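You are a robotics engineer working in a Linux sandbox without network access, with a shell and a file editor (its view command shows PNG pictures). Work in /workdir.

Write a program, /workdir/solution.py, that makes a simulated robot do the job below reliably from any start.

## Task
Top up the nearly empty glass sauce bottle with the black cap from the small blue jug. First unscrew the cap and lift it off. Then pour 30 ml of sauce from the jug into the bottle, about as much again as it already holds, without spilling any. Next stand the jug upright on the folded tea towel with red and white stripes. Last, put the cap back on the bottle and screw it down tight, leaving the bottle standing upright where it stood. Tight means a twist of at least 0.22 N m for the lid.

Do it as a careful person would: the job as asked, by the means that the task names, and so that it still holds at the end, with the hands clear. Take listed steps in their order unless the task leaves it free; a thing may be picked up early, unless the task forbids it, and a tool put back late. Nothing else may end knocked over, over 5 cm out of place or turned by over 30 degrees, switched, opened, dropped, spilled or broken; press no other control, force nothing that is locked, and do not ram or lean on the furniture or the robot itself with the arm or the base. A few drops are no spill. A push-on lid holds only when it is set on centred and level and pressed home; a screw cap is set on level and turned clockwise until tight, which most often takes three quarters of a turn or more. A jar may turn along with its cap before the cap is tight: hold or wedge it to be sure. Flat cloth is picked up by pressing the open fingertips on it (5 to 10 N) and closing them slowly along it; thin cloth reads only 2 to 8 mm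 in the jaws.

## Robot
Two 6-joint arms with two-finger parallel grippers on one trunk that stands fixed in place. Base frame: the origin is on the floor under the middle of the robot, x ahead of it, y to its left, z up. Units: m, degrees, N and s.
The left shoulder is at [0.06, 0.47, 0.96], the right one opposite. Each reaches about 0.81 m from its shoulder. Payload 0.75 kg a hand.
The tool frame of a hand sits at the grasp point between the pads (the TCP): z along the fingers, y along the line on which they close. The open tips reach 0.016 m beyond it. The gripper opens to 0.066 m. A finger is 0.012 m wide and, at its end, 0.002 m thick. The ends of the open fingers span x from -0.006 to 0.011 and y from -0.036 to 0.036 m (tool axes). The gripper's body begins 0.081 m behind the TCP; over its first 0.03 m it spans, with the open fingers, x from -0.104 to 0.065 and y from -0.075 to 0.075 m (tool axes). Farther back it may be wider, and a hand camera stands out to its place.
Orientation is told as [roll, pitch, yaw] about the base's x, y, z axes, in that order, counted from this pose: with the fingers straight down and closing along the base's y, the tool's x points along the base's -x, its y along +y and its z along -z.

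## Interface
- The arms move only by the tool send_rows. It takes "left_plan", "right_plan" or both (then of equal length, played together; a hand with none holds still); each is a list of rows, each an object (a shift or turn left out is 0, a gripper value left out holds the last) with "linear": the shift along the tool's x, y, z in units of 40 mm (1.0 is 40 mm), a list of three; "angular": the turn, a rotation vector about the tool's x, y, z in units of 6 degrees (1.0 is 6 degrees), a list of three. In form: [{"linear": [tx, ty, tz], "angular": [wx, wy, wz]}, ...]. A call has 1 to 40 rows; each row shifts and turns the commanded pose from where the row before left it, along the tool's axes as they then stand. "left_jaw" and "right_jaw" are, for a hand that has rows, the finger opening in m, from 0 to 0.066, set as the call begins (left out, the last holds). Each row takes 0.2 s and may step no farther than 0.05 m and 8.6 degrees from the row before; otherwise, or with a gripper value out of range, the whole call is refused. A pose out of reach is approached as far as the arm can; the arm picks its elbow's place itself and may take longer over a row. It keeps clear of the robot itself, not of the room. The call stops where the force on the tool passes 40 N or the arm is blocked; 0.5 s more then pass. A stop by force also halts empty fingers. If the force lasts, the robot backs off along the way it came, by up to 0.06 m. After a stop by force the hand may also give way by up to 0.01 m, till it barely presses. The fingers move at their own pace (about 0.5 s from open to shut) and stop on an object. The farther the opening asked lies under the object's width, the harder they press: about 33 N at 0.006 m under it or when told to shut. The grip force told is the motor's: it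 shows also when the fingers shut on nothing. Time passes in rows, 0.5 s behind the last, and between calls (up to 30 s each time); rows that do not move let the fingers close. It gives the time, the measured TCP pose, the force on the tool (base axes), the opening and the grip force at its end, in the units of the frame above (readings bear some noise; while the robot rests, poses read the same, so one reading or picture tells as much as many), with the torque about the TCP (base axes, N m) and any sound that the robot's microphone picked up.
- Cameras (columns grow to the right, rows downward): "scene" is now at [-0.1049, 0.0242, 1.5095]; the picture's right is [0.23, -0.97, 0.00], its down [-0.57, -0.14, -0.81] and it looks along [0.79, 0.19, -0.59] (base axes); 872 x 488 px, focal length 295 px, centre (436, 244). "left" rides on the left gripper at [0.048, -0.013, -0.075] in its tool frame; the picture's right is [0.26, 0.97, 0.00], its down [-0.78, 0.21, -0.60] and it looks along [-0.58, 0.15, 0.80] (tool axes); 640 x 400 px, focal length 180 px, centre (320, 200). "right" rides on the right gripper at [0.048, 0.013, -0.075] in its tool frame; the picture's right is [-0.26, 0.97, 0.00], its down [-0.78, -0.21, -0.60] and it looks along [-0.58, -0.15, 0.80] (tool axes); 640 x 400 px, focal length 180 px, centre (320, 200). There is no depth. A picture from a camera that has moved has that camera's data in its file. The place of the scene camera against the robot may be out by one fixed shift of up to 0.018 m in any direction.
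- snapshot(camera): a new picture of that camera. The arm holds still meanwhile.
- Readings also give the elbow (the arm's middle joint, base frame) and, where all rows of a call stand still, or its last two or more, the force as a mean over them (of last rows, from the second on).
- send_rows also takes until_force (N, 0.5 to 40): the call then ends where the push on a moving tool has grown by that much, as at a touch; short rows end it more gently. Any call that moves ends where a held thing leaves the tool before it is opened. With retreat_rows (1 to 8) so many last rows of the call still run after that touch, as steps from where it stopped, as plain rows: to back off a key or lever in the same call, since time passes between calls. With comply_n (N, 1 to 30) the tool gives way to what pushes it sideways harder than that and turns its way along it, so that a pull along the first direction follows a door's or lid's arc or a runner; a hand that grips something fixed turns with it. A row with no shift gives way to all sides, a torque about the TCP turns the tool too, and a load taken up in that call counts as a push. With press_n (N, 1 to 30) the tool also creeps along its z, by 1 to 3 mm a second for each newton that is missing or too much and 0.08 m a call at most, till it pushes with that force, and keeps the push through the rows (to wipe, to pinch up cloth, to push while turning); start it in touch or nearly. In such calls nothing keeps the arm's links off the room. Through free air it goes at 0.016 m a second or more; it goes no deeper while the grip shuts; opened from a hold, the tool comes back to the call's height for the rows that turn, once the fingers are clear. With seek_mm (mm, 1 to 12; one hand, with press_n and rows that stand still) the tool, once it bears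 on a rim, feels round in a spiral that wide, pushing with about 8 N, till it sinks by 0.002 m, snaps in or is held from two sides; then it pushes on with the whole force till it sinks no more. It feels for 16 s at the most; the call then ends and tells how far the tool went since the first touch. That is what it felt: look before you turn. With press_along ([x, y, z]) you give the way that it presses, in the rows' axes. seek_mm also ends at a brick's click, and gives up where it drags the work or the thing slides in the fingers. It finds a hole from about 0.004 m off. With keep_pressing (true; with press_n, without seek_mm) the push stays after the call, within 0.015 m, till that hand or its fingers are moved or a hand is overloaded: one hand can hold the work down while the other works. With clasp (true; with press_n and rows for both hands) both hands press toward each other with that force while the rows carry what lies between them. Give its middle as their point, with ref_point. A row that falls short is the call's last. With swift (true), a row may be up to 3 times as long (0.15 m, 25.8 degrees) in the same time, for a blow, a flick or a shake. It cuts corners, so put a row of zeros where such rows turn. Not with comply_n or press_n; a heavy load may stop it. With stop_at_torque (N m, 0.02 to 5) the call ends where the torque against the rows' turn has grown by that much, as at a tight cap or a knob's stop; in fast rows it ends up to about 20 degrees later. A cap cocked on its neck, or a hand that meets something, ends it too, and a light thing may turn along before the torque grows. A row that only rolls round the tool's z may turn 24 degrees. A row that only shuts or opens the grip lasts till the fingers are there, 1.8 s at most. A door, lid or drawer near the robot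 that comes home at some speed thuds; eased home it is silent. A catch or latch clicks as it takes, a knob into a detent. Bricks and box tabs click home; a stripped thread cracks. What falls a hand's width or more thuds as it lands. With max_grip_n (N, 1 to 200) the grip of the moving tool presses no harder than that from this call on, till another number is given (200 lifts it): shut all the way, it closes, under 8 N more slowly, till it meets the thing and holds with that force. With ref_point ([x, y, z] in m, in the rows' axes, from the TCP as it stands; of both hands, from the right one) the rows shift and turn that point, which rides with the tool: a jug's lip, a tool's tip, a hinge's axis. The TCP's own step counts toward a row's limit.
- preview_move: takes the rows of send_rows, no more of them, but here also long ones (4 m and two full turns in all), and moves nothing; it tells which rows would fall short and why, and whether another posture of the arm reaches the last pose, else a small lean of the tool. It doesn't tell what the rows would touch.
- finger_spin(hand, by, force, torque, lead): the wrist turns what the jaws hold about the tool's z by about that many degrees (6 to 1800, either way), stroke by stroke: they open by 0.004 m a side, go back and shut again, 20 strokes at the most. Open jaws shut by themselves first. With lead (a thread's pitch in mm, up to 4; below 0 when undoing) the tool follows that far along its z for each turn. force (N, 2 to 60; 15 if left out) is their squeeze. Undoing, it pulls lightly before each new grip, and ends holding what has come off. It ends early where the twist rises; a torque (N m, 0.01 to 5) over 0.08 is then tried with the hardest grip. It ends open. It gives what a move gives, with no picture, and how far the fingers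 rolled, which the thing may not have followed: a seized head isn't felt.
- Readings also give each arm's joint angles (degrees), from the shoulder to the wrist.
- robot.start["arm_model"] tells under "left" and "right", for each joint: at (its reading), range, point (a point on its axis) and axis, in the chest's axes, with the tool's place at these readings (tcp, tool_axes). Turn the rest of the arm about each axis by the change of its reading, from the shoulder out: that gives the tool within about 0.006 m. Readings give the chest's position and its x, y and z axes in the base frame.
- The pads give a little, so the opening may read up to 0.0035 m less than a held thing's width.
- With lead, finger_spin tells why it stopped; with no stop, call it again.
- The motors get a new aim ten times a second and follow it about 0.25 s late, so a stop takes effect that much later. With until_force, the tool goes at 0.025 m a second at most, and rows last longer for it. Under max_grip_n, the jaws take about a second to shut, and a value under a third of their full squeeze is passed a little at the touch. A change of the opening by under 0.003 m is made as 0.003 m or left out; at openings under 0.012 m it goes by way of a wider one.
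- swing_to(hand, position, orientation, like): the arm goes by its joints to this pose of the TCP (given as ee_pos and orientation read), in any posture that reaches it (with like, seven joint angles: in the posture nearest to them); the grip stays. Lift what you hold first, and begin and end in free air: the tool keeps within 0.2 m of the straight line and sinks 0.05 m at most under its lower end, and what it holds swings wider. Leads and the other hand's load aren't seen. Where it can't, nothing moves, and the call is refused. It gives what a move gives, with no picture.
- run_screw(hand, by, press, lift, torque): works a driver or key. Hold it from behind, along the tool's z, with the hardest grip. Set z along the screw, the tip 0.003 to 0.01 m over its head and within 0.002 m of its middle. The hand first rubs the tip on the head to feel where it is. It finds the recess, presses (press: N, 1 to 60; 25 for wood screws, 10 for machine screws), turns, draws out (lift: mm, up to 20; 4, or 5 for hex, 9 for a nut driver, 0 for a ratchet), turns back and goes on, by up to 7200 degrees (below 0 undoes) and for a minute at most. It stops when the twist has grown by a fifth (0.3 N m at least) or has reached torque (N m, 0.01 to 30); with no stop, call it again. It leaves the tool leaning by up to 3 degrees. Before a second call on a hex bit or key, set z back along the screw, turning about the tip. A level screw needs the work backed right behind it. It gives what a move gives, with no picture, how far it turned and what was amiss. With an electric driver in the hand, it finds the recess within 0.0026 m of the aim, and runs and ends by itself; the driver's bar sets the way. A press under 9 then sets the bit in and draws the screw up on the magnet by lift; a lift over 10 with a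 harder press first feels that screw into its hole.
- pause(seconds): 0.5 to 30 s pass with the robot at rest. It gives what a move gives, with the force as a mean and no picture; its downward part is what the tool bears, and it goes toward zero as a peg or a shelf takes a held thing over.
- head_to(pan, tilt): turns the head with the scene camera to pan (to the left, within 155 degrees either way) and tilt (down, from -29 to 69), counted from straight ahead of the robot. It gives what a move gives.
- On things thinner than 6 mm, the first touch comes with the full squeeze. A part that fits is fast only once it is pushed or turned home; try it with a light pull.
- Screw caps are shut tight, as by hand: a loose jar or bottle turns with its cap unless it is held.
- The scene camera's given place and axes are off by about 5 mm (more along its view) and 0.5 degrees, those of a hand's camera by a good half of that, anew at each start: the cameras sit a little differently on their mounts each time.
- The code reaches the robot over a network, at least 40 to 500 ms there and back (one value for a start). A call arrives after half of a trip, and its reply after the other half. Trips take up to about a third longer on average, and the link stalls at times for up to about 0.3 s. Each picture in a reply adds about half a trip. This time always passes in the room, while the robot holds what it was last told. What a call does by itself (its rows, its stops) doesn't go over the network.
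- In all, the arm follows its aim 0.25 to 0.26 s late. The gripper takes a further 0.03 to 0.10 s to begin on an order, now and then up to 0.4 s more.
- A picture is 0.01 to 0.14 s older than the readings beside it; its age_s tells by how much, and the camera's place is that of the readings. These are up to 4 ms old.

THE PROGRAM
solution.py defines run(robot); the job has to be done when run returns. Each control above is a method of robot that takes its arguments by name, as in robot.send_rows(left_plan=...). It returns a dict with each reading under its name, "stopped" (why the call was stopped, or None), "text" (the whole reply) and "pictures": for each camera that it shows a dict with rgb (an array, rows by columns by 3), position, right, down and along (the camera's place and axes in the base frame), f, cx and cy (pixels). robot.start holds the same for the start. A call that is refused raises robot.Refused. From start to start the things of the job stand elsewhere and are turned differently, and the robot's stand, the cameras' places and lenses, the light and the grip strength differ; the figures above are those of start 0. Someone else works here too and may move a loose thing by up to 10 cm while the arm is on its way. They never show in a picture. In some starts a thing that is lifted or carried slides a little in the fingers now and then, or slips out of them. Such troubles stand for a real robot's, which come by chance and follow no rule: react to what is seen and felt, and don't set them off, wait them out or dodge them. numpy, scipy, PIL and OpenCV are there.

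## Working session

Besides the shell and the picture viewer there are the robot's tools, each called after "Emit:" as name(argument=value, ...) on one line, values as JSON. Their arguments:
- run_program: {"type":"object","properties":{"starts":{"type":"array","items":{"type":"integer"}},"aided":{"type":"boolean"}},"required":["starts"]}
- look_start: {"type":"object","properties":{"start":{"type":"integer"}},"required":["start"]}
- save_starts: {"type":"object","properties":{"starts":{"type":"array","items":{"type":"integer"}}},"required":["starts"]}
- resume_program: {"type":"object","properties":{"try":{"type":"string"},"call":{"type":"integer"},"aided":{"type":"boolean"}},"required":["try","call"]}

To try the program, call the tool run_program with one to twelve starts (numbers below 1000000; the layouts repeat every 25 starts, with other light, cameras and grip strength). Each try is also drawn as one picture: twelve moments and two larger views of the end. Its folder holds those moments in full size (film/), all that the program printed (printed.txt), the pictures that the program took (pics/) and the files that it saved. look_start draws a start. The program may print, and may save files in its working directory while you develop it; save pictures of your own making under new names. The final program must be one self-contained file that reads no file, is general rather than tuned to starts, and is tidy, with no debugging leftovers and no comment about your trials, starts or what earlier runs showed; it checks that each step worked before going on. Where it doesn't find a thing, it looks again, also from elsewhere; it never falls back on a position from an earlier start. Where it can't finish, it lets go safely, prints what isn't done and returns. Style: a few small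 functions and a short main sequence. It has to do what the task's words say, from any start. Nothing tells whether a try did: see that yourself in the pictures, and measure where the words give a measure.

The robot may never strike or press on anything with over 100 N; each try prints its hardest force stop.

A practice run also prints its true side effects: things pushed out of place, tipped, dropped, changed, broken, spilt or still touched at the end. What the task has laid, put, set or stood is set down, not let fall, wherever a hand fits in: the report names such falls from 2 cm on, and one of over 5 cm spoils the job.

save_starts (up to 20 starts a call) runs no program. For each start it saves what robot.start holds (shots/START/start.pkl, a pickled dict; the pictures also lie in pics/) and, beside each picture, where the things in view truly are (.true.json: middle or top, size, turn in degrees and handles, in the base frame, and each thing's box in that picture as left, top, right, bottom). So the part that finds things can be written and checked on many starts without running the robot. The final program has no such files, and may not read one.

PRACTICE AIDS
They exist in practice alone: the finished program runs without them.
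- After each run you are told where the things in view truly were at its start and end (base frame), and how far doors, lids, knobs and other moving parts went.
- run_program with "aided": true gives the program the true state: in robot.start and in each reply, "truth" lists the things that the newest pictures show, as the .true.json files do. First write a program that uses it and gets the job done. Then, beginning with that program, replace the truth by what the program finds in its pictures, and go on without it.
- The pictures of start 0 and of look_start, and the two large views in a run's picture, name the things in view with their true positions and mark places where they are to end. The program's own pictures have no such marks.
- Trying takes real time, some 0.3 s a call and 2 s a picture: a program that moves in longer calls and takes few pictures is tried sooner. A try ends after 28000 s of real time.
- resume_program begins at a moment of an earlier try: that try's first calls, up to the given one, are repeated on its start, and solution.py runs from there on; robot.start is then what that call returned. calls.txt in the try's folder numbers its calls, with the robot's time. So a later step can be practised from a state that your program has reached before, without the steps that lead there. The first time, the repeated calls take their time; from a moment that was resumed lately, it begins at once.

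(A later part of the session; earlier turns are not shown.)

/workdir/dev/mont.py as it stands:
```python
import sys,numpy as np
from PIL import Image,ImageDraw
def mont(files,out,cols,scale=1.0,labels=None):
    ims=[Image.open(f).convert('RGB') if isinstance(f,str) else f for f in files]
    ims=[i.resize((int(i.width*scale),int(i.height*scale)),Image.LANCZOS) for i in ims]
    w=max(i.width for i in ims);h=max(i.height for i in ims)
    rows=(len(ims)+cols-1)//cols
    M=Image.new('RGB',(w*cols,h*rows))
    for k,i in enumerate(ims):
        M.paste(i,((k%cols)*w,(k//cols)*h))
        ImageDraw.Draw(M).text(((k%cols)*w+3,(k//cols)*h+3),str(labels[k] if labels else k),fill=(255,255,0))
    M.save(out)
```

View /tmp/a.png

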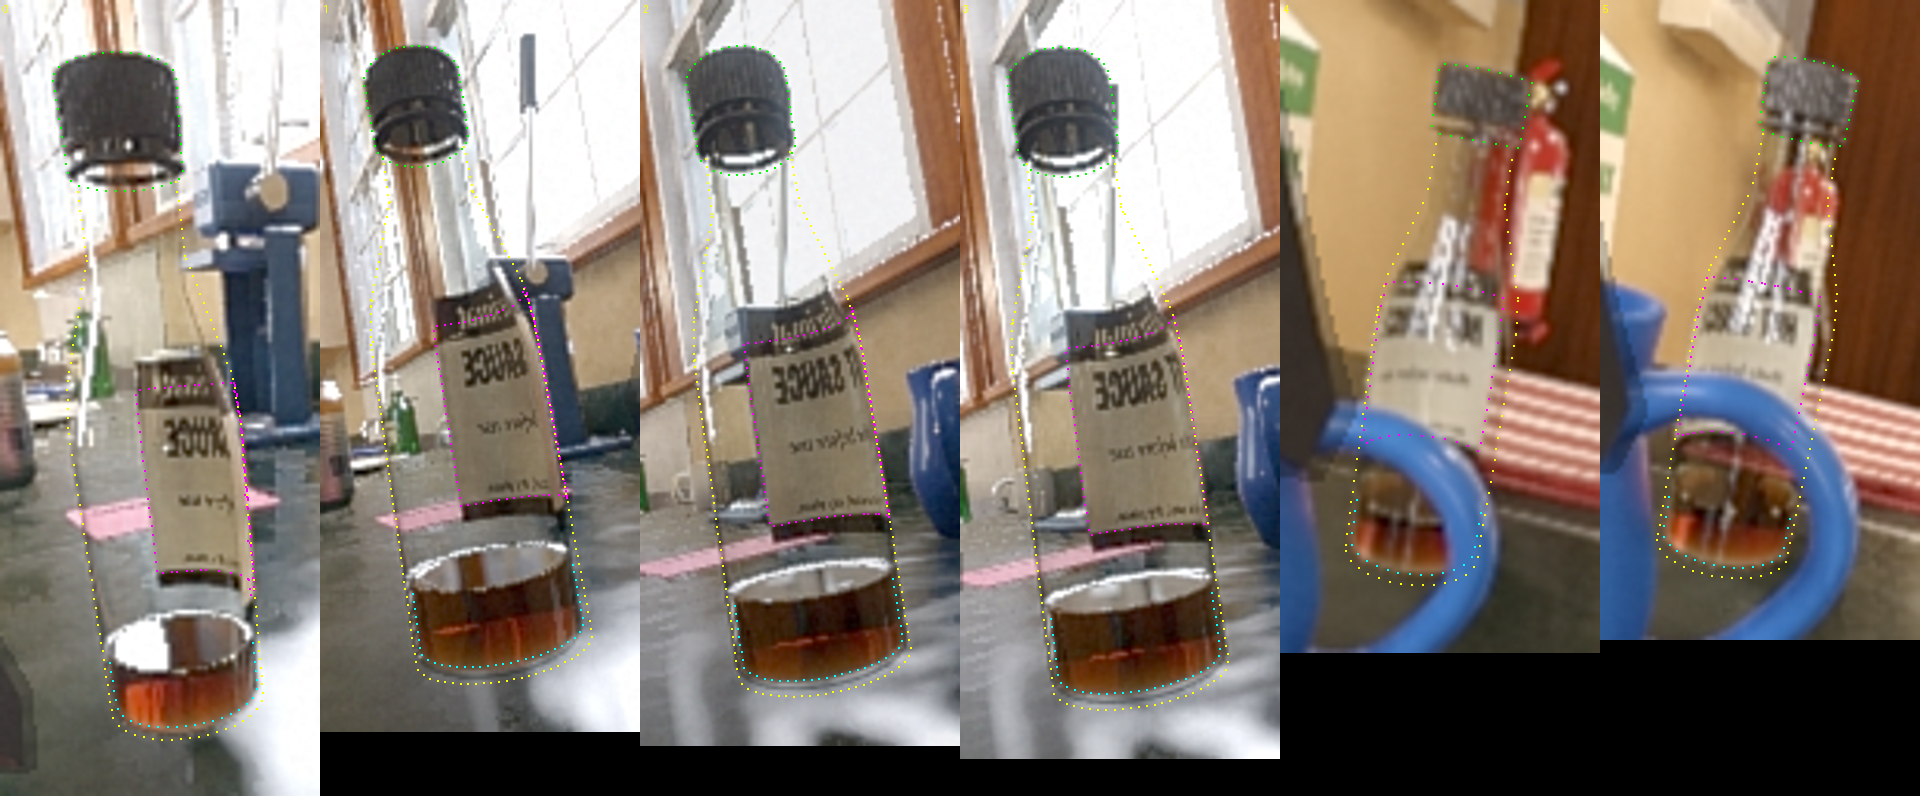

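```bash
cd /workdir; ls; ls src dev; wc -l src/*; cat src/a_geom.py
```

```text
dev
pics
runs
shots
solution.py
src
start0
dev:
S.py
arm0.py
cfg.py
e1.py
e2.py
e3.py
e4.py
e5.py
e6.py
e7.py
fing.py
fing2.py
fitfr.py
fitjug.py
layouts.py
lib0.py
mont.py
plot.py
t1.py
t2.py
vis0.py
vz.py
zoom.py

src:
a_geom.py
b_vis.py
c_fit.py
  117 src/a_geom.py
  122 src/b_vis.py
  157 src/c_fit.py
  396 total
"""Top up the sauce bottle from the blue jug.

The arms' readings are centimetres off, so every grasp is steered by fitting a model of the
thing to pictures from the hand that takes it. Poses are 4 x 4 matrices, in metres and degrees.
"""
from functools import cached_property
from itertools import product

import cv2
import numpy as np
from numpy.linalg import inv, norm


class Trouble(Exception):
    """A step could not be done."""


# ---------------------------------------------------------------- geometry

def turn(x=0.0, y=0.0, z=0.0):
    """The pose that turns by a rotation vector."""
    pose = np.eye(4)
    pose[:3, :3] = cv2.Rodrigues(np.radians([x, y, z], dtype=float))[0]
    return pose


def shift(x=0.0, y=0.0, z=0.0):
    pose = np.eye(4)
    pose[:3, 3] = x, y, z
    return pose


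def put(pose, place):
    """The same orientation at another place."""
    return shift(*(place - pose[:3, 3])) @ pose


def apply(pose, points):
    return np.asarray(points) @ pose[:3, :3].T + pose[:3, 3]


def spin(pose):
    """The rotation vector of a pose."""
    return np.degrees(cv2.Rodrigues(pose[:3, :3].copy())[0][:, 0])


def nudge(pose, step, pivot):
    """Shift by step[:3] and turn by step[3:] about the pivot."""
    return shift(*(pivot + step[:3])) @ turn(*step[3:]) @ shift(*-pivot) @ pose


def bearing(vector):
    return np.degrees(np.arctan2(vector[1], vector[0]))


def wrap(angle):
    return (angle + 180) % 360 - 180


def lean(pose):
    return np.degrees(np.arccos(np.clip(pose[2, 2], -1, 1)))


def pointing(heading, dip, roll=0.0):
    """Fingers toward a heading, dipped below the level; without roll the camera is underneath."""
    return turn(z=heading) @ turn(y=dip + 90) @ turn(z=roll)


def glide(start, end, step=0.03, angle=6.0):
    """Poses from one to the other, starting and stopping softly."""
    way, twist = (end - start)[:3, 3], spin(end @ inv(start))
    count = int(np.ceil(1.5 * max(norm(way) / step, norm(twist) / angle, 0.5)))
    shares = (1 - np.cos(np.linspace(0, np.pi, count + 1)[1:])) / 2
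    return [nudge(start, np.r_[way, twist] * share, start[:3, 3]) for share in shares]


# ---------------------------------------------------------------- arm kinematics

UPPER_ARM, FOREARM, WRIST, CRANK = 0.3059, 0.3, 0.1997, 11.25
LOWEST = np.array([-170, -100, 20, -168, -102, -168])
HIGHEST = np.array([170, 66, 170, 168, 122, 168])


def shoulder(side):
    return np.array([0.06, 0.47 * side, 0.96])


def forward(side, joints):
    """The tool's pose; side is 1 for the left arm and -1 for the right."""
    a, b, c, d, e, f = joints
    return (shift(*shoulder(side)) @ turn(z=-side * a) @ turn(y=b + CRANK) @ shift(z=UPPER_ARM)
            @ turn(y=c - CRANK) @ shift(z=FOREARM) @ turn(z=-side * d) @ turn(y=e)
            @ turn(z=-side * f) @ shift(z=WRIST))


def inverse(side, pose):
    """The joint angles for a pose, with the wrist bent either way."""
    reach = apply(pose, [0, 0, -WRIST]) - shoulder(side)
    span = min(norm(reach), UPPER_ARM + FOREARM - 1e-4)
    angle = lambda a, b, c: np.degrees(np.arccos(np.clip((a * a + b * b - c * c) / (2 * a * b), -1, 1)))
    bend = 180 - angle(UPPER_ARM, FOREARM, span)
    lift = np.degrees(np.arccos(reach[2] / norm(reach))) - angle(UPPER_ARM, span, FOREARM)
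    rest = turn(y=-lift - bend) @ turn(z=-bearing(reach)) @ pose
    return [np.array([-side * bearing(reach), lift - CRANK, bend + CRANK,
                      -side * bearing(way * rest[:2, 2]), way * lean(rest),
                      -side * bearing(way * rest[2, :2] * [-1, 1])]) for way in (1, -1)]


def trace(side, poses, joints):
    """The joint angles along a run of poses, keeping the posture."""
    path = []
    for pose in poses:
        joints = joints + min((wrap(q - joints) for q in inverse(side, pose)), key=norm)
        path.append(joints)
```

```bash
cd /workdir; cat src/b_vis.py; cat src/c_fit.py; cat dev/S.py; cat dev/t2.py
```

```text
# ---------------------------------------------------------------- shapes, in millimetres

AROUND = np.arange(-180, 180, 7.5)


def circle(z, radius, angles=AROUND):
    angles = np.radians(angles)
    return np.stack([radius * np.cos(angles), radius * np.sin(angles), z + 0 * angles], 1) / 1000


def loft(sections):
    """Convex pieces that join each section to the next."""
    return [np.vstack(pair) for pair in zip(sections, sections[1:])]


def box(x, y, z):
    return np.array(list(product(x, y, z))) / 1000


def handle_line(shares):
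    """Points and directions along the jug's handle, from its upper root to its lower."""
    t = np.asarray(shares)[:, None]
    a, b, c, d = np.array([[-26, 0, 81.4], [-74.8, 0, 105.6], [-93.2, 0, 43.6], [-34, 0, 25]]) / 1000
    along = (1 - t) ** 2 * (b - a) + 2 * t * (1 - t) * (c - b) + t * t * (d - c)
    return ((1 - t) ** 3 * a + 3 * t * (1 - t) ** 2 * b + 3 * t * t * (1 - t) * c + t ** 3 * d,
            along / norm(along, axis=1)[:, None])


def jug_shape():
    """The jug stands on the origin with its spout toward x."""
    spout = np.exp(-(AROUND / 18.4) ** 2)
    body = [circle(z + bulge * spout / 10, radius + bulge * spout) for z, radius, bulge in (
        (0, 26.4, 0), (16, 32.5, 0), (36.6, 37.3, 0), (59.4, 33.4, 0), (77.3, 28.8, 0),
        (91.5, 29.8, 6.7), (100, 30.4, 8.2))]
    oval = circle(0, 1, AROUND[::4])
    handle = [point + 3.8 * oval[:, :1] * np.cross(along, [0, 1, 0]) + 6.8 * oval * [0, 1, 0]
              for point, along in zip(*handle_line(np.linspace(0, 1, 15)))]
    return loft(body) + loft(handle)


def finger_shape(opening):
    """Convex pieces of both fingers in the tool frame."""
    pieces = loft([box((-2, 8), (-0.6, 1.5), [16]), box((-6, 11), (1, 8), [0]),
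                   box((-17.5, 17.5), (4.5, 22), [-32])])
    pieces.append(box((-26, 27), (5, 28), (-33, -72)))
    return [(piece + [0, opening / 2, 0]) * [1, side, 1] for piece in pieces for side in (1, -1)]


FINGER_EDGES = np.array([
    [8, 32.4, 15.5, -1, 32.6, 13], [-1.5, 32.7, 11.1, -24.2, 38.9, -51.5],
    [8.2, 34.1, 16.7, 18, 54.1, -30.6], [2.6, 34.5, -2.4, -15.7, 39.5, -53.5],
    [2.3, 34.3, -0.8, 9.7, 38, -38.4], [-15, 39.5, -56.3, 6.6, 39.8, -56.3],
    [-18.1, 40.3, -56.9, -17.6, 40.1, -63.4], [19.2, 41, -55.4, 19.2, 40.9, -65.5],
    [10.2, 34, 7, 17.6, 38.4, -32.5], [24.3, 46.3, -43.1, 25.5, 56, -43.8]]) / 1000


# ---------------------------------------------------------------- pictures

def ramp(value, low, high):
    return np.clip((value - low) / (high - low), 0, 1)


def sample(image, pixels):
    pixels = (pixels - 0.5).astype(np.float32)
    return cv2.remap(image, pixels[..., 0], pixels[..., 1], cv2.INTER_LINEAR)


class View:
    """A picture and the camera that took it."""

    def __init__(self, picture, mount=np.eye(4)):
        self.rgb = np.asarray(picture['rgb'], np.float32)
        self.focal, self.centre = picture['f'], np.array([picture['cx'], picture['cy']])
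        self.pose = np.eye(4)
        self.pose[:3] = np.array([picture[key] for key in ('right', 'down', 'along', 'position')]).T
        self.pose = self.pose @ mount
        self.clear = np.pad(np.ones(np.subtract(self.rgb.shape[:2], 6), np.float32), 3)

    def project(self, points):
        seen = (points - self.pose[:3, 3]) @ self.pose[:3, :3]
        return self.centre + self.focal * seen[..., :2] / np.maximum(seen[..., 2:], 0.005)

    def ray(self, pixel):
        way = self.pose[:3, :3] @ np.r_[(pixel - self.centre) / self.focal, 1]
        return way / norm(way)

    def silhouette(self, pieces, pose, zoom=1):
        mask = np.zeros(np.multiply(self.rgb.shape[:2], zoom), np.uint8)
        for piece in pieces:
            corners = (self.project(apply(pose, piece)) * zoom - 0.5) * 16
            cv2.fillConvexPoly(mask, cv2.convexHull(corners.round().astype(np.int32)), 1, shift=4)
        return mask

    def hide(self, pieces, pose):
        """Leave out what lies behind these pieces."""
        self.clear *= 1 - cv2.dilate(self.silhouette(pieces, pose), np.ones((5, 5)))

    @cached_property
    def tone(self):
        return np.sqrt(self.rgb + 4)

    @cached_property
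    def colours(self):
        red, green, blue = cv2.split(cv2.GaussianBlur(self.rgb, (0, 0), 0.7))
        warmth = (red - blue) / (red + blue + 12)
        plain = ramp(np.abs(warmth - 0.1), 0.32, 0.2) * ramp(np.abs(red - green) / (red + green + 20), 0.18, 0.1)
        return {'blue': ramp((blue - (red + green) / 2) / (blue + 20), 0.1, 0.25),
                'amber': ramp(warmth, 0.25, 0.5),
                'black': plain * ramp(green, 130, 60),
                'pale': plain * ramp(green, 45, 100),
                'red': ramp((red - green) / (red + green + 12), 0.2, 0.35)}

    @cached_property
    def slopes(self):
        """For eight directions, how clearly an edge lies across each."""
        smooth = cv2.GaussianBlur(self.tone, (0, 0), 1.0)
        dx, dy = cv2.Sobel(smooth, -1, 1, 0) / 8, cv2.Sobel(smooth, -1, 0, 1) / 8
        xx, xy, yy = (cv2.GaussianBlur(part.sum(2), (0, 0), 1.2) for part in (dx * dx, dx * dy, dy * dy))
        return [((xx - yy) * np.cos(a) + 2 * xy * np.sin(a)) / (xx + yy + 0.08) * self.clear
                for a in np.arange(8, dtype=np.float32) * np.float32(np.pi / 4)]


# ---------------------------------------------------------------- fitting shapes to pictures

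def bottle_shape(capped, s=(15, 171, 14.5, 150, 22.3, 4, 37, 97, 65, 23.3, 153.5)):
    """Parts as (convex pieces, colour, weight, highest edge); the label faces x."""
    top = [circle(s[3], s[2]), circle(s[1], s[0])] if capped else [circle(s[3], s[2]), circle(s[10], s[2])]
    arc = np.linspace(-s[8], s[8], 12)
    label = np.stack([circle(s[6], 24.2, arc), circle(85, 24.2, arc), circle(s[7], s[9], arc)], 1)
    glass = [circle(z, radius) for z, radius in ((1, 24), (88, 24), (100, 22.5), (130, 13), (150, 12.5))]
    return [(loft(top), 'black', 1, 1), (loft(label), 'pale', 1, 1),
            (loft([circle(s[5], s[4]), circle(22, s[4])]), 'amber', 1, 0.02), (loft(glass), None, 0.4, 0.148)]


JUG = [(jug_shape(), 'blue', 1, 1)]
BOTTLE, OPEN_BOTTLE = bottle_shape(True), bottle_shape(False)


def outline(view, part, pose, gap):
    """Points of a part that lie on its outline in the picture, with the outward directions."""
    pieces, _, _, highest = part
    points, normals = [], []
    for piece in pieces:
        pixels = view.project(apply(pose, piece))
        hull = cv2.convexHull(pixels.astype(np.float32), returnPoints=False)[:, 0]
        sides = pixels[np.roll(hull, -1)] - pixels[hull]
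        lengths = norm(sides, axis=1) + 1e-9
        ends = np.cumsum(lengths)
        at = np.arange(gap / 2, min(ends[-1], 2000), gap)
        k = np.searchsorted(ends, at)
        back = ((ends[k] - at) / lengths[k])[:, None]
        points.append(piece[hull[k]] * back + piece[np.roll(hull, -1)[k]] * (1 - back))
        normals.append(sides[k, ::-1] * [1, -1] / lengths[k, None])
    points, normals = np.vstack(points), np.vstack(normals)
    beyond = view.project(apply(pose, points)) + 0.8 * normals
    keep = (sample(view.silhouette(pieces, pose, 2), 2 * beyond[None])[0] == 0) & (points[:, 2] < highest)
    return points[keep], normals[keep]


def sweep(view, shape, guesses, reach):
    """Slide each guess over the picture; give them at their best places, the best first."""
    names, half = list(view.colours), reach // 2
    layers = view.slopes + [view.colours[name] * view.clear for name in names]
    layers = np.array([cv2.resize(layer, None, fx=0.5, fy=0.5, interpolation=cv2.INTER_AREA) for layer in layers])
    layers = np.pad(layers, [(0, 0), (half, half), (half, half)])
    windows = np.lib.stride_tricks.sliding_window_view(layers, (2 * half + 1,) * 2, (1, 2))
    found = []
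    for pose in guesses:
        score = np.zeros(windows.shape[-2:])
        for part in shape:
            points, normals = outline(view, part, pose, 3)
            pixels = view.project(apply(pose, points))
            terms = [(np.round(np.arctan2(*normals.T[::-1]) * 8 / np.pi).astype(int) % 8, 0, 1.0)]
            if part[1]:
                terms += [(8 + names.index(part[1]), -2, 0.6), (8 + names.index(part[1]), 2.5, -0.3)]
            for layer, out, weight in terms:
                x, y = np.clip((pixels + out * normals) // 2, 0, np.subtract(windows.shape[2:0:-1], 1)).astype(int).T
                score += weight * part[2] * windows[layer, y, x].sum(0) / (len(points) + 5)
        slide = 2 * (np.array(np.unravel_index(score.argmax(), score.shape))[::-1] - half)
        middle, eye = apply(pose, [0, 0, 0.07]), view.pose[:3, 3]
        place = eye + view.ray(view.project(middle) + slide) * norm(middle - eye)
        found.append((score.max(), shift(*(place - middle)) @ pose))
    return [pose for _, pose in sorted(found, key=lambda entry: -entry[0])]


def nearest_edges(view, pixels, normals, reach, colour=None):
    """How far along each normal an edge lies, and how clear it is."""
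    steps = np.arange(-reach - 2, reach + 2.1, 0.5)
    line = pixels[:, None] + steps[:, None] * normals[:, None]
    tone = sum(sample(view.tone, line + side * normals[:, None, ::-1] * [1, -1]) for side in (-1, 0, 1)) / 3
    slope = norm(tone[:, 5:-3] + tone[:, 6:-2] - tone[:, 3:-5] - tone[:, 2:-6], axis=2)
    peak = (slope >= np.roll(slope, 1, 1)) & (slope >= np.roll(slope, -1, 1))
    clarity = slope / (slope + 2) * peak * sample(view.clear, line[:, 4:-4])
    if colour:
        inside = sample(view.colours[colour], line)
        clarity *= 0.1 + 0.4 * inside[:, :-8] + 0.5 * np.clip(inside[:, :-8] - inside[:, 8:], 0, 1)
    best = 1 + (clarity * np.exp(-0.5 * (steps[4:-4] / reach) ** 2))[:, 1:-1].argmax(1)
    rows = np.arange(len(best))
    before, top, after = (slope[rows, best + k] for k in (-1, 0, 1))
    fine = np.clip((before - after) / np.minimum(2 * (before - 2 * top + after), -1e-6), -0.5, 0.5)
    return steps[4 + best] + fine / 2, clarity[rows, best]


def settle(rates, gaps, weights, drift, spread, reach):
    """The step of a pose that best closes the gaps to the edges, and the gaps that remain."""
    step, hold = np.zeros(6), 1 / np.square(spread)
    for _ in range(6):
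        trust = weights / (1 + (4 * (gaps - rates @ step) / reach) ** 2) / reach ** 2 * 2
        step = np.linalg.solve(rates.T @ (trust[:, None] * rates) + np.diag(hold),
                               rates.T @ (trust * gaps) - hold * drift)
    return step, gaps - rates @ step


def edge_rates(view, points, normals, pivot):
    """How fast points cross their edges for each way of nudging them."""
    pixels = view.project(points)
    ways = [1e-4 * axis for axis in np.eye(3)] + [np.cross(axis, points - pivot) * np.radians(1e-4) for axis in np.eye(3)]
    return np.stack([((view.project(points + way) - pixels) * normals).sum(1) * 1e4 for way in ways], 1)


def fit(view, shape, pose, prior, spread, reaches=(6, 5, 4, 3, 2, 2)):
    """Pull a shape onto the picture's edges; also gives the share of its outline that was met."""
    for reach in reaches:
        pivot, rates, gaps, weights, shares = apply(pose, [0, 0, 0.07]), [], [], [], []
        for part in shape:
            points, normals = outline(view, part, pose, 1.5)
            points = apply(pose, points)
            if len(points) < 4:
                continue
            gap, clarity = nearest_edges(view, view.project(points), normals, reach, part[1])
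            rates.append(edge_rates(view, points, normals, pivot))
            gaps.append(gap)
            weights.append(clarity * part[2])
            shares.append(np.full(len(gap), 1 / (sample(view.clear, view.project(points)[None]).sum() + 20)))
        if not rates:
            return pose, 0.0
        drift = np.r_[pivot - apply(prior, [0, 0, 0.07]), spin(pose @ inv(prior))]
        weights = np.hstack(weights)
        step, left = settle(np.vstack(rates), np.hstack(gaps), weights, drift, spread, reach)
        pose = nudge(pose, step, pivot)
    return pose, (weights * np.hstack(shares) * np.exp(-left ** 2)).sum() / sum(part[2] for part in shape)


def locate(view, shape, prior, loose=0.01, tilt=3.0, twist=5.0):
    """Find a shape that lies within about so many metres and degrees of the prior."""
    middle, rng = apply(prior, [0, 0, 0.07]), np.random.default_rng(0)
    sight = middle - view.pose[:3, 3]
    count = int(np.clip(12 + 1500 * loose + 6 * tilt + twist, 0, 260))
    guesses = [nudge(prior @ turn(z=twist * a), np.r_[sight / norm(sight) * loose * b, tilt * c, tilt * d, 0], middle)
               for a, b, c, d in rng.uniform(-1, 1, (count, 4))]
    guesses = sweep(view, shape, [prior] + guesses, int(np.clip(1.3 * loose * view.focal / norm(sight), 6, 90)))
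    spread = [loose] * 3 + [tilt, tilt, max(tilt, twist)]
    return max((fit(view, shape, guess, prior, spread) for guess in guesses[:4]), key=lambda found: found[1])


def find_mount(picture, tool, side, opening):
    """How the hand's camera truly sits, from where its own fingers appear."""
    view = View(picture)
    counts = np.maximum(5, norm(FINGER_EDGES[:, 3:] - FINGER_EDGES[:, :3], axis=1) / 0.0025).astype(int)
    ends = np.repeat(FINGER_EDGES + np.tile([0, (opening - 0.066) / 2, 0], 2), counts, 0)
    shares = np.hstack([(np.arange(count) + 0.5) / count for count in counts])[:, None]
    points, ahead = (np.vstack([line, line * [1, -1, 1]]) for line in (
        ends[:, :3] + (shares + extra) * (ends[:, 3:] - ends[:, :3]) for extra in (0, 0.01)))
    along = view.project(apply(tool, ahead)) - view.project(apply(tool, points))
    normals = along[:, ::-1] * [1, -1] / norm(along, axis=1)[:, None]
    offsets = np.array(list(product(np.arange(-0.01, 0.0101, 0.001), repeat=3)))
    pixels = view.project(apply(tool, points) + offsets[:, None])
    layers = np.round(np.arctan2(*normals.T[::-1]) * 8 / np.pi).astype(int) % 8
    score = sum(sample(view.slopes[k], pixels[:, layers == k]).sum(1) for k in set(layers))
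    moved, eye = shift(*offsets[score.argmax()]), view.pose[:3, 3]
    for reach in (5, 3, 2, 2):
        seen = apply(moved @ tool, points)
        gaps, clarity = nearest_edges(view, view.project(seen), normals, reach)
        drift = np.r_[apply(moved, eye) - eye, spin(moved)]
        step, left = settle(edge_rates(view, seen, normals, eye), gaps, clarity, drift, [0.006] * 3 + [0.3] * 3, reach)
        moved = nudge(moved, step, eye)
    return inv(view.pose) @ inv(moved) @ view.pose, np.mean(clarity * np.exp(-left ** 2))


import os,json,pickle,glob
from PIL import Image,ImageDraw
for _f in ('a_geom','b_vis','c_fit','d_scene'):
    if os.path.exists(f'/workdir/src/{_f}.py'): exec(compile(open(f'/workdir/src/{_f}.py').read(),_f,'exec'))
from mont import mont
np.set_printoptions(suppress=True,linewidth=200,precision=4)
def load(f):
    d=json.load(open(f[:-4]+'.json')); d['rgb']=np.array(Image.open(f).convert('RGB')); return d
def rpy(o,p): return shift(*p)@turn(z=o[2])@turn(y=o[1])@turn(x=o[0])@turn(y=180)
NOM={1:put(turn(-31.14,-23.99,72.45),np.array([.0482,-.0128,-.0747])),-1:put(turn(-25.67,-33.38,100.81),np.array([.0482,.0128,-.0747]))}
def tool_of(pic,side): return View(pic).pose@inv(NOM[side])
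def truth(s):
    t=json.load(open(f'/workdir/shots/{s}/pics/000_scene.true.json'))['things']; g=lambda n:[x for x in t if x['name']==n][0]
    b,j,w=g('hot sauce bottle'),g('cream jug'),g('folded tea towel')
    return dict(bottle=shift(*b['centre'][:2],.915)@turn(z=b['yaw']-90),jug=shift(*j['centre'][:2],.915)@turn(z=j['yaw']+180),towel=shift(*w['centre'][:2],.932)@turn(z=w['yaw']))
def overlay(view,items,k=3,pad=25,gamma=.7,flip=False,size=None):
    U=[view.project(apply(T,outline(view,part,T,2.5)[0])) for sh,T in items for part in sh]; A=np.vstack(U)
    h,w=view.rgb.shape[:2]; lo=np.clip(A.min(0)-pad,0,[w-20,h-20]).astype(int); hi=np.clip(A.max(0)+pad,20,[w,h]).astype(int)
    if size: k=min(size[0]/(hi-lo)[0],size[1]/(hi-lo)[1])
    im=Image.fromarray((255*(view.rgb/255)**gamma*(.75+.25*view.clear[...,None])).astype(np.uint8)).crop((*lo,*hi)).resize(tuple(((hi-lo)*k).astype(int)),Image.BICUBIC); d=ImageDraw.Draw(im)
    for i,u in enumerate(U):
        for x,y in (u-lo)*k: d.rectangle([x-.6,y-.6,x+.4,y+.4],fill=[(0,255,0),(255,0,255),(0,255,255),(255,255,0)][i%4])
    return im.rotate(180) if flip else im
from S import *
import time
ms=[]
for s in range(40):
    st=pickle.load(open(f'../shots/{s}/start.pkl','rb'))
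    for h,sd in (('left',1),('right',-1)):
        p=st['pictures'][h]; t=time.time(); m,q=find_mount(p,tool_of(p,sd),sd,.066); ms.append(np.r_[(NOM[sd]@m)[:3,3]*1000-NOM[sd][:3,3]*1000,spin(m),q])
ms=np.array(ms); S_,L_,C_=pickle.load(open('/tmp/fing.pkl','rb')); ref=np.array([c[0] for c in C_[:80]]); ref[::2,1]*=-1
print(time.time()-t,ms.mean(0),ms.std(0),'diff',(ms[:,:3]-ref).mean(0),(ms[:,:3]-ref).std(0),np.abs(ms[:,:3]-ref).max(0),np.sort(ms[:,6])[:8])
ims=[]
for run,s,names in (('005_start19',19,['004_right','008_right','011_right','021_right']),('009_start7',7,['004_left','008_left'])):
  for n in names:
    sd=1 if 'left' in n else -1; p0=load(f'../runs/{run}/pics/000_{n[4:]}.png'); m=find_mount(p0,tool_of(p0,sd),sd,.066)[0]
    p=load(f'../runs/{run}/pics/{n}.png'); v=View(p,m); v.hide(finger_shape(.066),tool_of(p,sd)); t=time.time()
    T,q=locate(v,BOTTLE,truth(s)['bottle'],.04,6,30); print(n,round(time.time()-t,1),round(q,2),(T[:3,3]-truth(s)['bottle'][:3,3])*1000,spin(T@inv(truth(s)['bottle'])))
    ims.append(overlay(v,[(BOTTLE,T)],flip=True,size=(320,900),pad=15))
mont(ims,'/tmp/a.png',6)
```

```bash
cd /workdir; cat dev/arm0.py; cat dev/layouts.py; cat dev/mont.py; cat dev/zoom.py; cat dev/plot.py | head -30; ls runs; cat shots/0/pics/000_scene.true.json | head -c 1800
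```

```text
PLAY=np.array([.2,1.1,.6,.2,.45,.45]); SAG=np.array([0,-1.1,-.4,0,-.15,0])
def between(A,B,step=.02,turn=5):
    w=rvec(B[0]@A[0].T); n=int(max(1,np.ceil(np.linalg.norm(B[1]-A[1])/step),np.ceil(np.linalg.norm(w)/turn)))
    T=np.arange(1,n+1)/n if n<2 else (1-np.cos(np.pi*np.arange(1,int(n*1.5)+1)/int(n*1.5)))/2
    return [(rot(w*t)@A[0],A[1]+(B[1]-A[1])*t) for t in T]
class Hand:
    def __init__(s,robot,h):
        s.r,s.h=robot,h; s.side=np.zeros(6); s.read(robot.start)
    def read(s,r):
        s.last=r; s.R,s.p=pose(r,s.h); q=np.delete(r[s.h+'_joint angles'],2).astype(float)
        for _ in range(2):
            R,p=fk(s.h,q)[:2]; Jm=np.array([np.r_[(fk(s.h,q+.01*e)[1]-p)*1000,rvec(fk(s.h,q+.01*e)[0]@R.T)]/.01 for e in np.eye(6)]).T
            q=q+np.linalg.solve(Jm.T@Jm+np.eye(6)*.3,Jm.T@np.r_[(s.p-p)*1000,rvec(s.R@R.T)])
        s.q=q; s.F=np.array(r[s.h+'_ft_force']); s.w=r[s.h+'_grip_width']; return r
    def joints(s,poses):
        qs=[s.q]
        for R,p in poses:
            q=qnear(s.h,R,p,qs[-1])
            if q is None or np.abs(q-qs[-1]).max()>60: raise RuntimeError(f'no path {p} {qs[-1]} {q}')
            qs.append(q)
        return qs[1:]
    def run(s,qs,jaw=None,still=0,**kw):
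        q0=s.q; side,ref=s.side,s.q; aims=[s.q+SAG+PLAY*side]
        for q in qs:
            mv=np.abs(q-ref)>.06; side=np.where(mv,np.sign(q-ref),side); ref=np.where(mv,q,ref); aims.append(ref+SAG+PLAY*side)
        P=[fk(s.h,a)[:2] for a in aims]; rows=[]
        for A,B in zip(P,P[1:]): rows+=rows_between(*A,*B,step=.048,turn=8.4)
        rows+=[{}]*still
        for i in range(0,len(rows),40):
            a={s.h+'_plan':rows[i:i+40]}
            if jaw is not None: a[s.h+'_jaw']=jaw
            s.read(s.r.send_rows(**a,**kw))
            if s.last['stopped']: print('STOP',s.last['stopped']); break
        LOG.append(dict(h=s.h,q0=q0,aims=aims,want=qs[-1],q=s.q,F=s.F,M=s.last[s.h+'_moment'],t=s.last['clock'],stop=s.last['stopped'])); pickle.dump(LOG,open('log.pkl','wb'))
        s.side=np.clip((aims[-1]-SAG-s.q)/PLAY,-1,1)*(not s.last['stopped'])
    def go(s,R,p,n=3,tol=.0008,step=.02,turn=5,**kw):
        p=np.array(p,float); s.run(s.joints(between((s.R,s.p),(R,p),step,turn)),**kw); e=[]
        for i in range(n+1):
            e.append(round(np.linalg.norm(s.p-p)*1000,1))
            if i==n or s.last['stopped'] or (np.linalg.norm(s.p-p)<tol and np.linalg.norm(rvec(R@s.R.T))<.5): break
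            s.run(s.joints([(R,p)]))
        if VERB: print('  go',s.h,[float(x) for x in e],s.q.round(0))
    def swing(s,R,p,flip=None):
        qs=ik(s.h,R,np.array(p)); q=min(qs,key=lambda q:np.abs(q-s.q).sum()) if flip is None else [q for q in qs if (q[4]<0)==flip][0]
        q0=s.q; s.read(s.r.swing_to(hand=s.h,position=list(map(float,p)),orientation=to_rpy(R).tolist(),like=np.insert(q,2,0).tolist())); s.side=np.sign(q-q0)
    def grip(s,w,**kw): s.read(s.r.send_rows(**{s.h+'_plan':[{}]*3,s.h+'_jaw':w},**kw))
    def look(s,cam=None):
        s.shot=s.r.snapshot(camera=cam or s.h); return s.shot['pictures'][cam or s.h]
VERB=True
LOG=[]
from lib0 import *
from PIL import Image,ImageDraw
from mont import mont
def T(s):
    return json.load(open(f'../shots/{s}/pics/000_scene.true.json'))['things']
def layout(s):
    t=T(s); g=lambda n:[x for x in t if x['name']==n]
    L=dict(bottle=g('hot sauce bottle')[0],jug=g('cream jug')[0],towel=g('folded tea towel')[0],stamp=g('date stamp'),cans=g('empty seltzer can'),ram=g('can crusher ram'),other=[x for x in t if x['name'] not in('hot sauce bottle','cream jug','folded tea towel','date stamp','empty seltzer can','lid','can crusher ram','can crusher lever','label card')])
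    return L
if __name__=='__main__':
  ims=[]
  for s in range(25):
    L=layout(s); im=Image.new('RGB',(340,200),'white'); d=ImageDraw.Draw(im)
    f=lambda x,y:((.65-y)*310,(.85-x)*310)
    def circ(c,r,col): a,b=f(*c[:2]); d.ellipse([a-r*310,b-r*310,a+r*310,b+r*310],fill=col)
    def box(c,sz,yaw,col):
        d.polygon([f(*(np.array(c)+rot([0,0,yaw])@[a*sz[0]/2,b*sz[1]/2,0])[:2]) for a,b in((1,1),(1,-1),(-1,-1),(-1,1))],fill=col)
    for x in np.arange(.3,.85,.1): d.line([f(x,.7),f(x,-.5)],fill=(230,230,230))
    for y in np.arange(-.4,.7,.1): d.line([f(.2,y),f(.9,y)],fill=(230,230,230) if abs(y)>.01 else (150,150,150))
    box(L['towel']['centre'],L['towel']['size'],L['towel']['yaw'],(255,150,150))
    circ(L['bottle']['centre'],.024,(160,0,0)); j=L['jug']; circ(j['centre'],.037,'blue'); circ(np.array(j['centre'])+.06*dirv(j['yaw']),.013,'blue')
    b=L['bottle']; circ(np.array(b['centre'])+.028*dirv(b['yaw']),.007,'green')
    for x in L['stamp']: box(x['centre'],x['size'],x['yaw'],'black')
    for x in L['cans']: circ(x['centre'],.033,'orange')
    for x in L['ram']:
        circ(x['centre'],.05,'cyan')
        for k in range(3): box([x['centre'][0]+.072,x['centre'][1]-.4-.115*k,0],[.095,.095],0,'gray')
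    for x in L['other']: print(s,x['name'],x['centre'],x.get('size'))
    ims.append(im)
  mont(ims,'/tmp/a.png',5)
import sys,numpy as np
from PIL import Image,ImageDraw
def mont(files,out,cols,scale=1.0,labels=None):
    ims=[Image.open(f).convert('RGB') if isinstance(f,str) else f for f in files]
    ims=[i.resize((int(i.width*scale),int(i.height*scale)),Image.LANCZOS) for i in ims]
    w=max(i.width for i in ims);h=max(i.height for i in ims)
    rows=(len(ims)+cols-1)//cols
    M=Image.new('RGB',(w*cols,h*rows))
    for k,i in enumerate(ims):
        M.paste(i,((k%cols)*w,(k//cols)*h))
        ImageDraw.Draw(M).text(((k%cols)*w+3,(k//cols)*h+3),str(labels[k] if labels else k),fill=(255,255,0))
    M.save(out)
from PIL import Image,ImageDraw
import numpy as np
def zoom(f,box,k=4,gamma=.6,step=20):
    im=Image.open(f).convert('RGB') if isinstance(f,str) else Image.fromarray(f)
    a=(255*(np.array(im)/255.)**gamma).astype(np.uint8)
    im=Image.fromarray(a).crop(box).resize(((box[2]-box[0])*k,(box[3]-box[1])*k),Image.BICUBIC); d=ImageDraw.Draw(im)
    if step:
      for x in range(-(-box[0]//step)*step,box[2],step):
        d.text(((x-box[0])*k+1,0),str(x),fill=(0,255,0))
        for y in range(-(-box[1]//step)*step,box[3],step):
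            X,Y=(x-box[0])*k,(y-box[1])*k; d.line([X-3,Y,X+3,Y],fill=(0,255,0)); d.line([X,Y-3,X,Y+3],fill=(0,255,0))
      for y in range(-(-box[1]//step)*step,box[3],step): d.text((0,(y-box[1])*k),str(y),fill=(0,255,0))
    return im
import numpy as np
from PIL import Image,ImageDraw
COL=[(220,0,0),(0,150,0),(0,0,230),(200,130,0),(160,0,160),(0,160,160),(90,90,90),(255,120,160),(120,200,0),(0,0,0)]
def plot(series,w=420,h=260,title='',dots=True,lines=True):
    im=Image.new('RGB',(w,h),'white');d=ImageDraw.Draw(im)
    X=np.concatenate([np.asarray(s[0],float) for s in series]);Y=np.concatenate([np.asarray(s[1],float) for s in series])
    x0,x1,y0,y1=np.nanmin(X),np.nanmax(X),np.nanmin(Y),np.nanmax(Y);y1+=1e-9;x1+=1e-9
    f=lambda x,y:(40+(x-x0)/(x1-x0)*(w-50),h-20-(y-y0)/(y1-y0)*(h-35))
    def ticks(a,b):
        s=10**np.floor(np.log10((b-a)/4)); s*=[m for m in (1,2,5,10) if (b-a)/(s*m)<=8][0]; return np.arange(np.ceil(a/s)*s,b,s)
    for t in ticks(x0,x1): d.line([f(t,y0),f(t,y1)],fill=(225,225,225));d.text((f(t,y0)[0]-8,h-16),'%g'%round(t,5),fill=0)
    for t in ticks(y0,y1): d.line([f(x0,t),f(x1,t)],fill=(225,225,225));d.text((2,f(x0,t)[1]-5),'%g'%round(t,5),fill=0)
    for k,s in enumerate(series):
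        p=[f(x,y) for x,y in zip(s[0],s[1]) if np.isfinite(y)]
        if lines and len(p)>1: d.line(p,fill=COL[k%10])
        if dots:
            for x,y in p: d.ellipse([x-1.5,y-1.5,x+1.5,y+1.5],fill=COL[k%10])
    d.text((45,2),title,fill=0); return im
003_start3
004_start7
005_start19
005_start28
005_start3
006_start28
006_start3
007_start28
007_start3
008_start0
008_start6
009_start32
009_start7
010_start0
010_start3
010_start7
011_start0
{"time_s": 0.0, "things": [{"name": "hot sauce bottle", "centre": [0.542, 0.097, 0.999], "size": [0.048, 0.048, 0.168], "yaw": 124.0, "tilt": 0, "foot_top_z": [0.915, 1.083], "box": [455, 240, 473, 288]}, {"name": "cream jug", "centre": [0.482, 0.187, 0.965], "size": [0.115, 0.075, 0.1], "yaw": 180.0, "tilt": 0, "foot_top_z": [0.915, 1.015], "handles": [[0.429, 0.187, 0.979]], "box": [416, 252, 443, 294]}, {"name": "folded tea towel", "centre": [0.366, -0.09, 0.923], "size": [0.166, 0.216, 0.017], "yaw": 151.0, "tilt": 0, "foot_top_z": [0.915, 0.932], "box": [474, 303, 586, 400]}, {"name": "lid", "centre": [0.542, 0.097, 1.078], "size": [0.03, 0.03, 0.016], "yaw": 124.0, "tilt": 0, "foot_top_z": [1.07, 1.086], "box": [460, 232, 472, 243]}, {"name": "empty seltzer can", "centre": [0.368, 0.485, 0.976], "size": [0.066, 0.066, 0.122], "yaw": -90.0, "tilt": 0, "foot_top_z": [0.915, 1.037], "box": [288, 262, 323, 310]}, {"name": "empty seltzer can", "centre": [0.368, 0.4, 0.976], "size": [0.066, 0.066, 0.122], "yaw": -90.0, "tilt": 0, "foot_top_z": [0.915, 1.037], "box": [319, 267, 352, 316]}, {"name": "empty seltzer can", "centre": [0.368, 0.57, 0.976], "size": [0.066, 0.066, 0.122], "yaw": -90.0, "tilt": 0, "foot_top_z": [0.915, 1.037], "box": [259, 257, 295, 304]}, {"name": "date stamp", "centre": [0.378, 0.247, 0.954], "size": [0.062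, 0.032, 0.078], "yaw": -90.0, "tilt": 0, "foot_top_z": [0.915, 0.993], "handles": [[0.378, 0.247, 0.973]], "box": [381, 290, 409, 322]}, {"name": "can crusher ram", "centre": [0.628, 0.45, 1.134], "moves": "slides", "axis": [0.0, 0.0, -1.0], "now": -0.0, "shut_open": [0.0, 0.126], "box": [338, 128, 372, 212]}, {"name": "label card", "centre": [0.538, 0.277, 0.916], "size": [0.127, 0.076, 0.002], "yaw": 0.0, "tilt": 0, "foot_top_z": [0.915, 0
```

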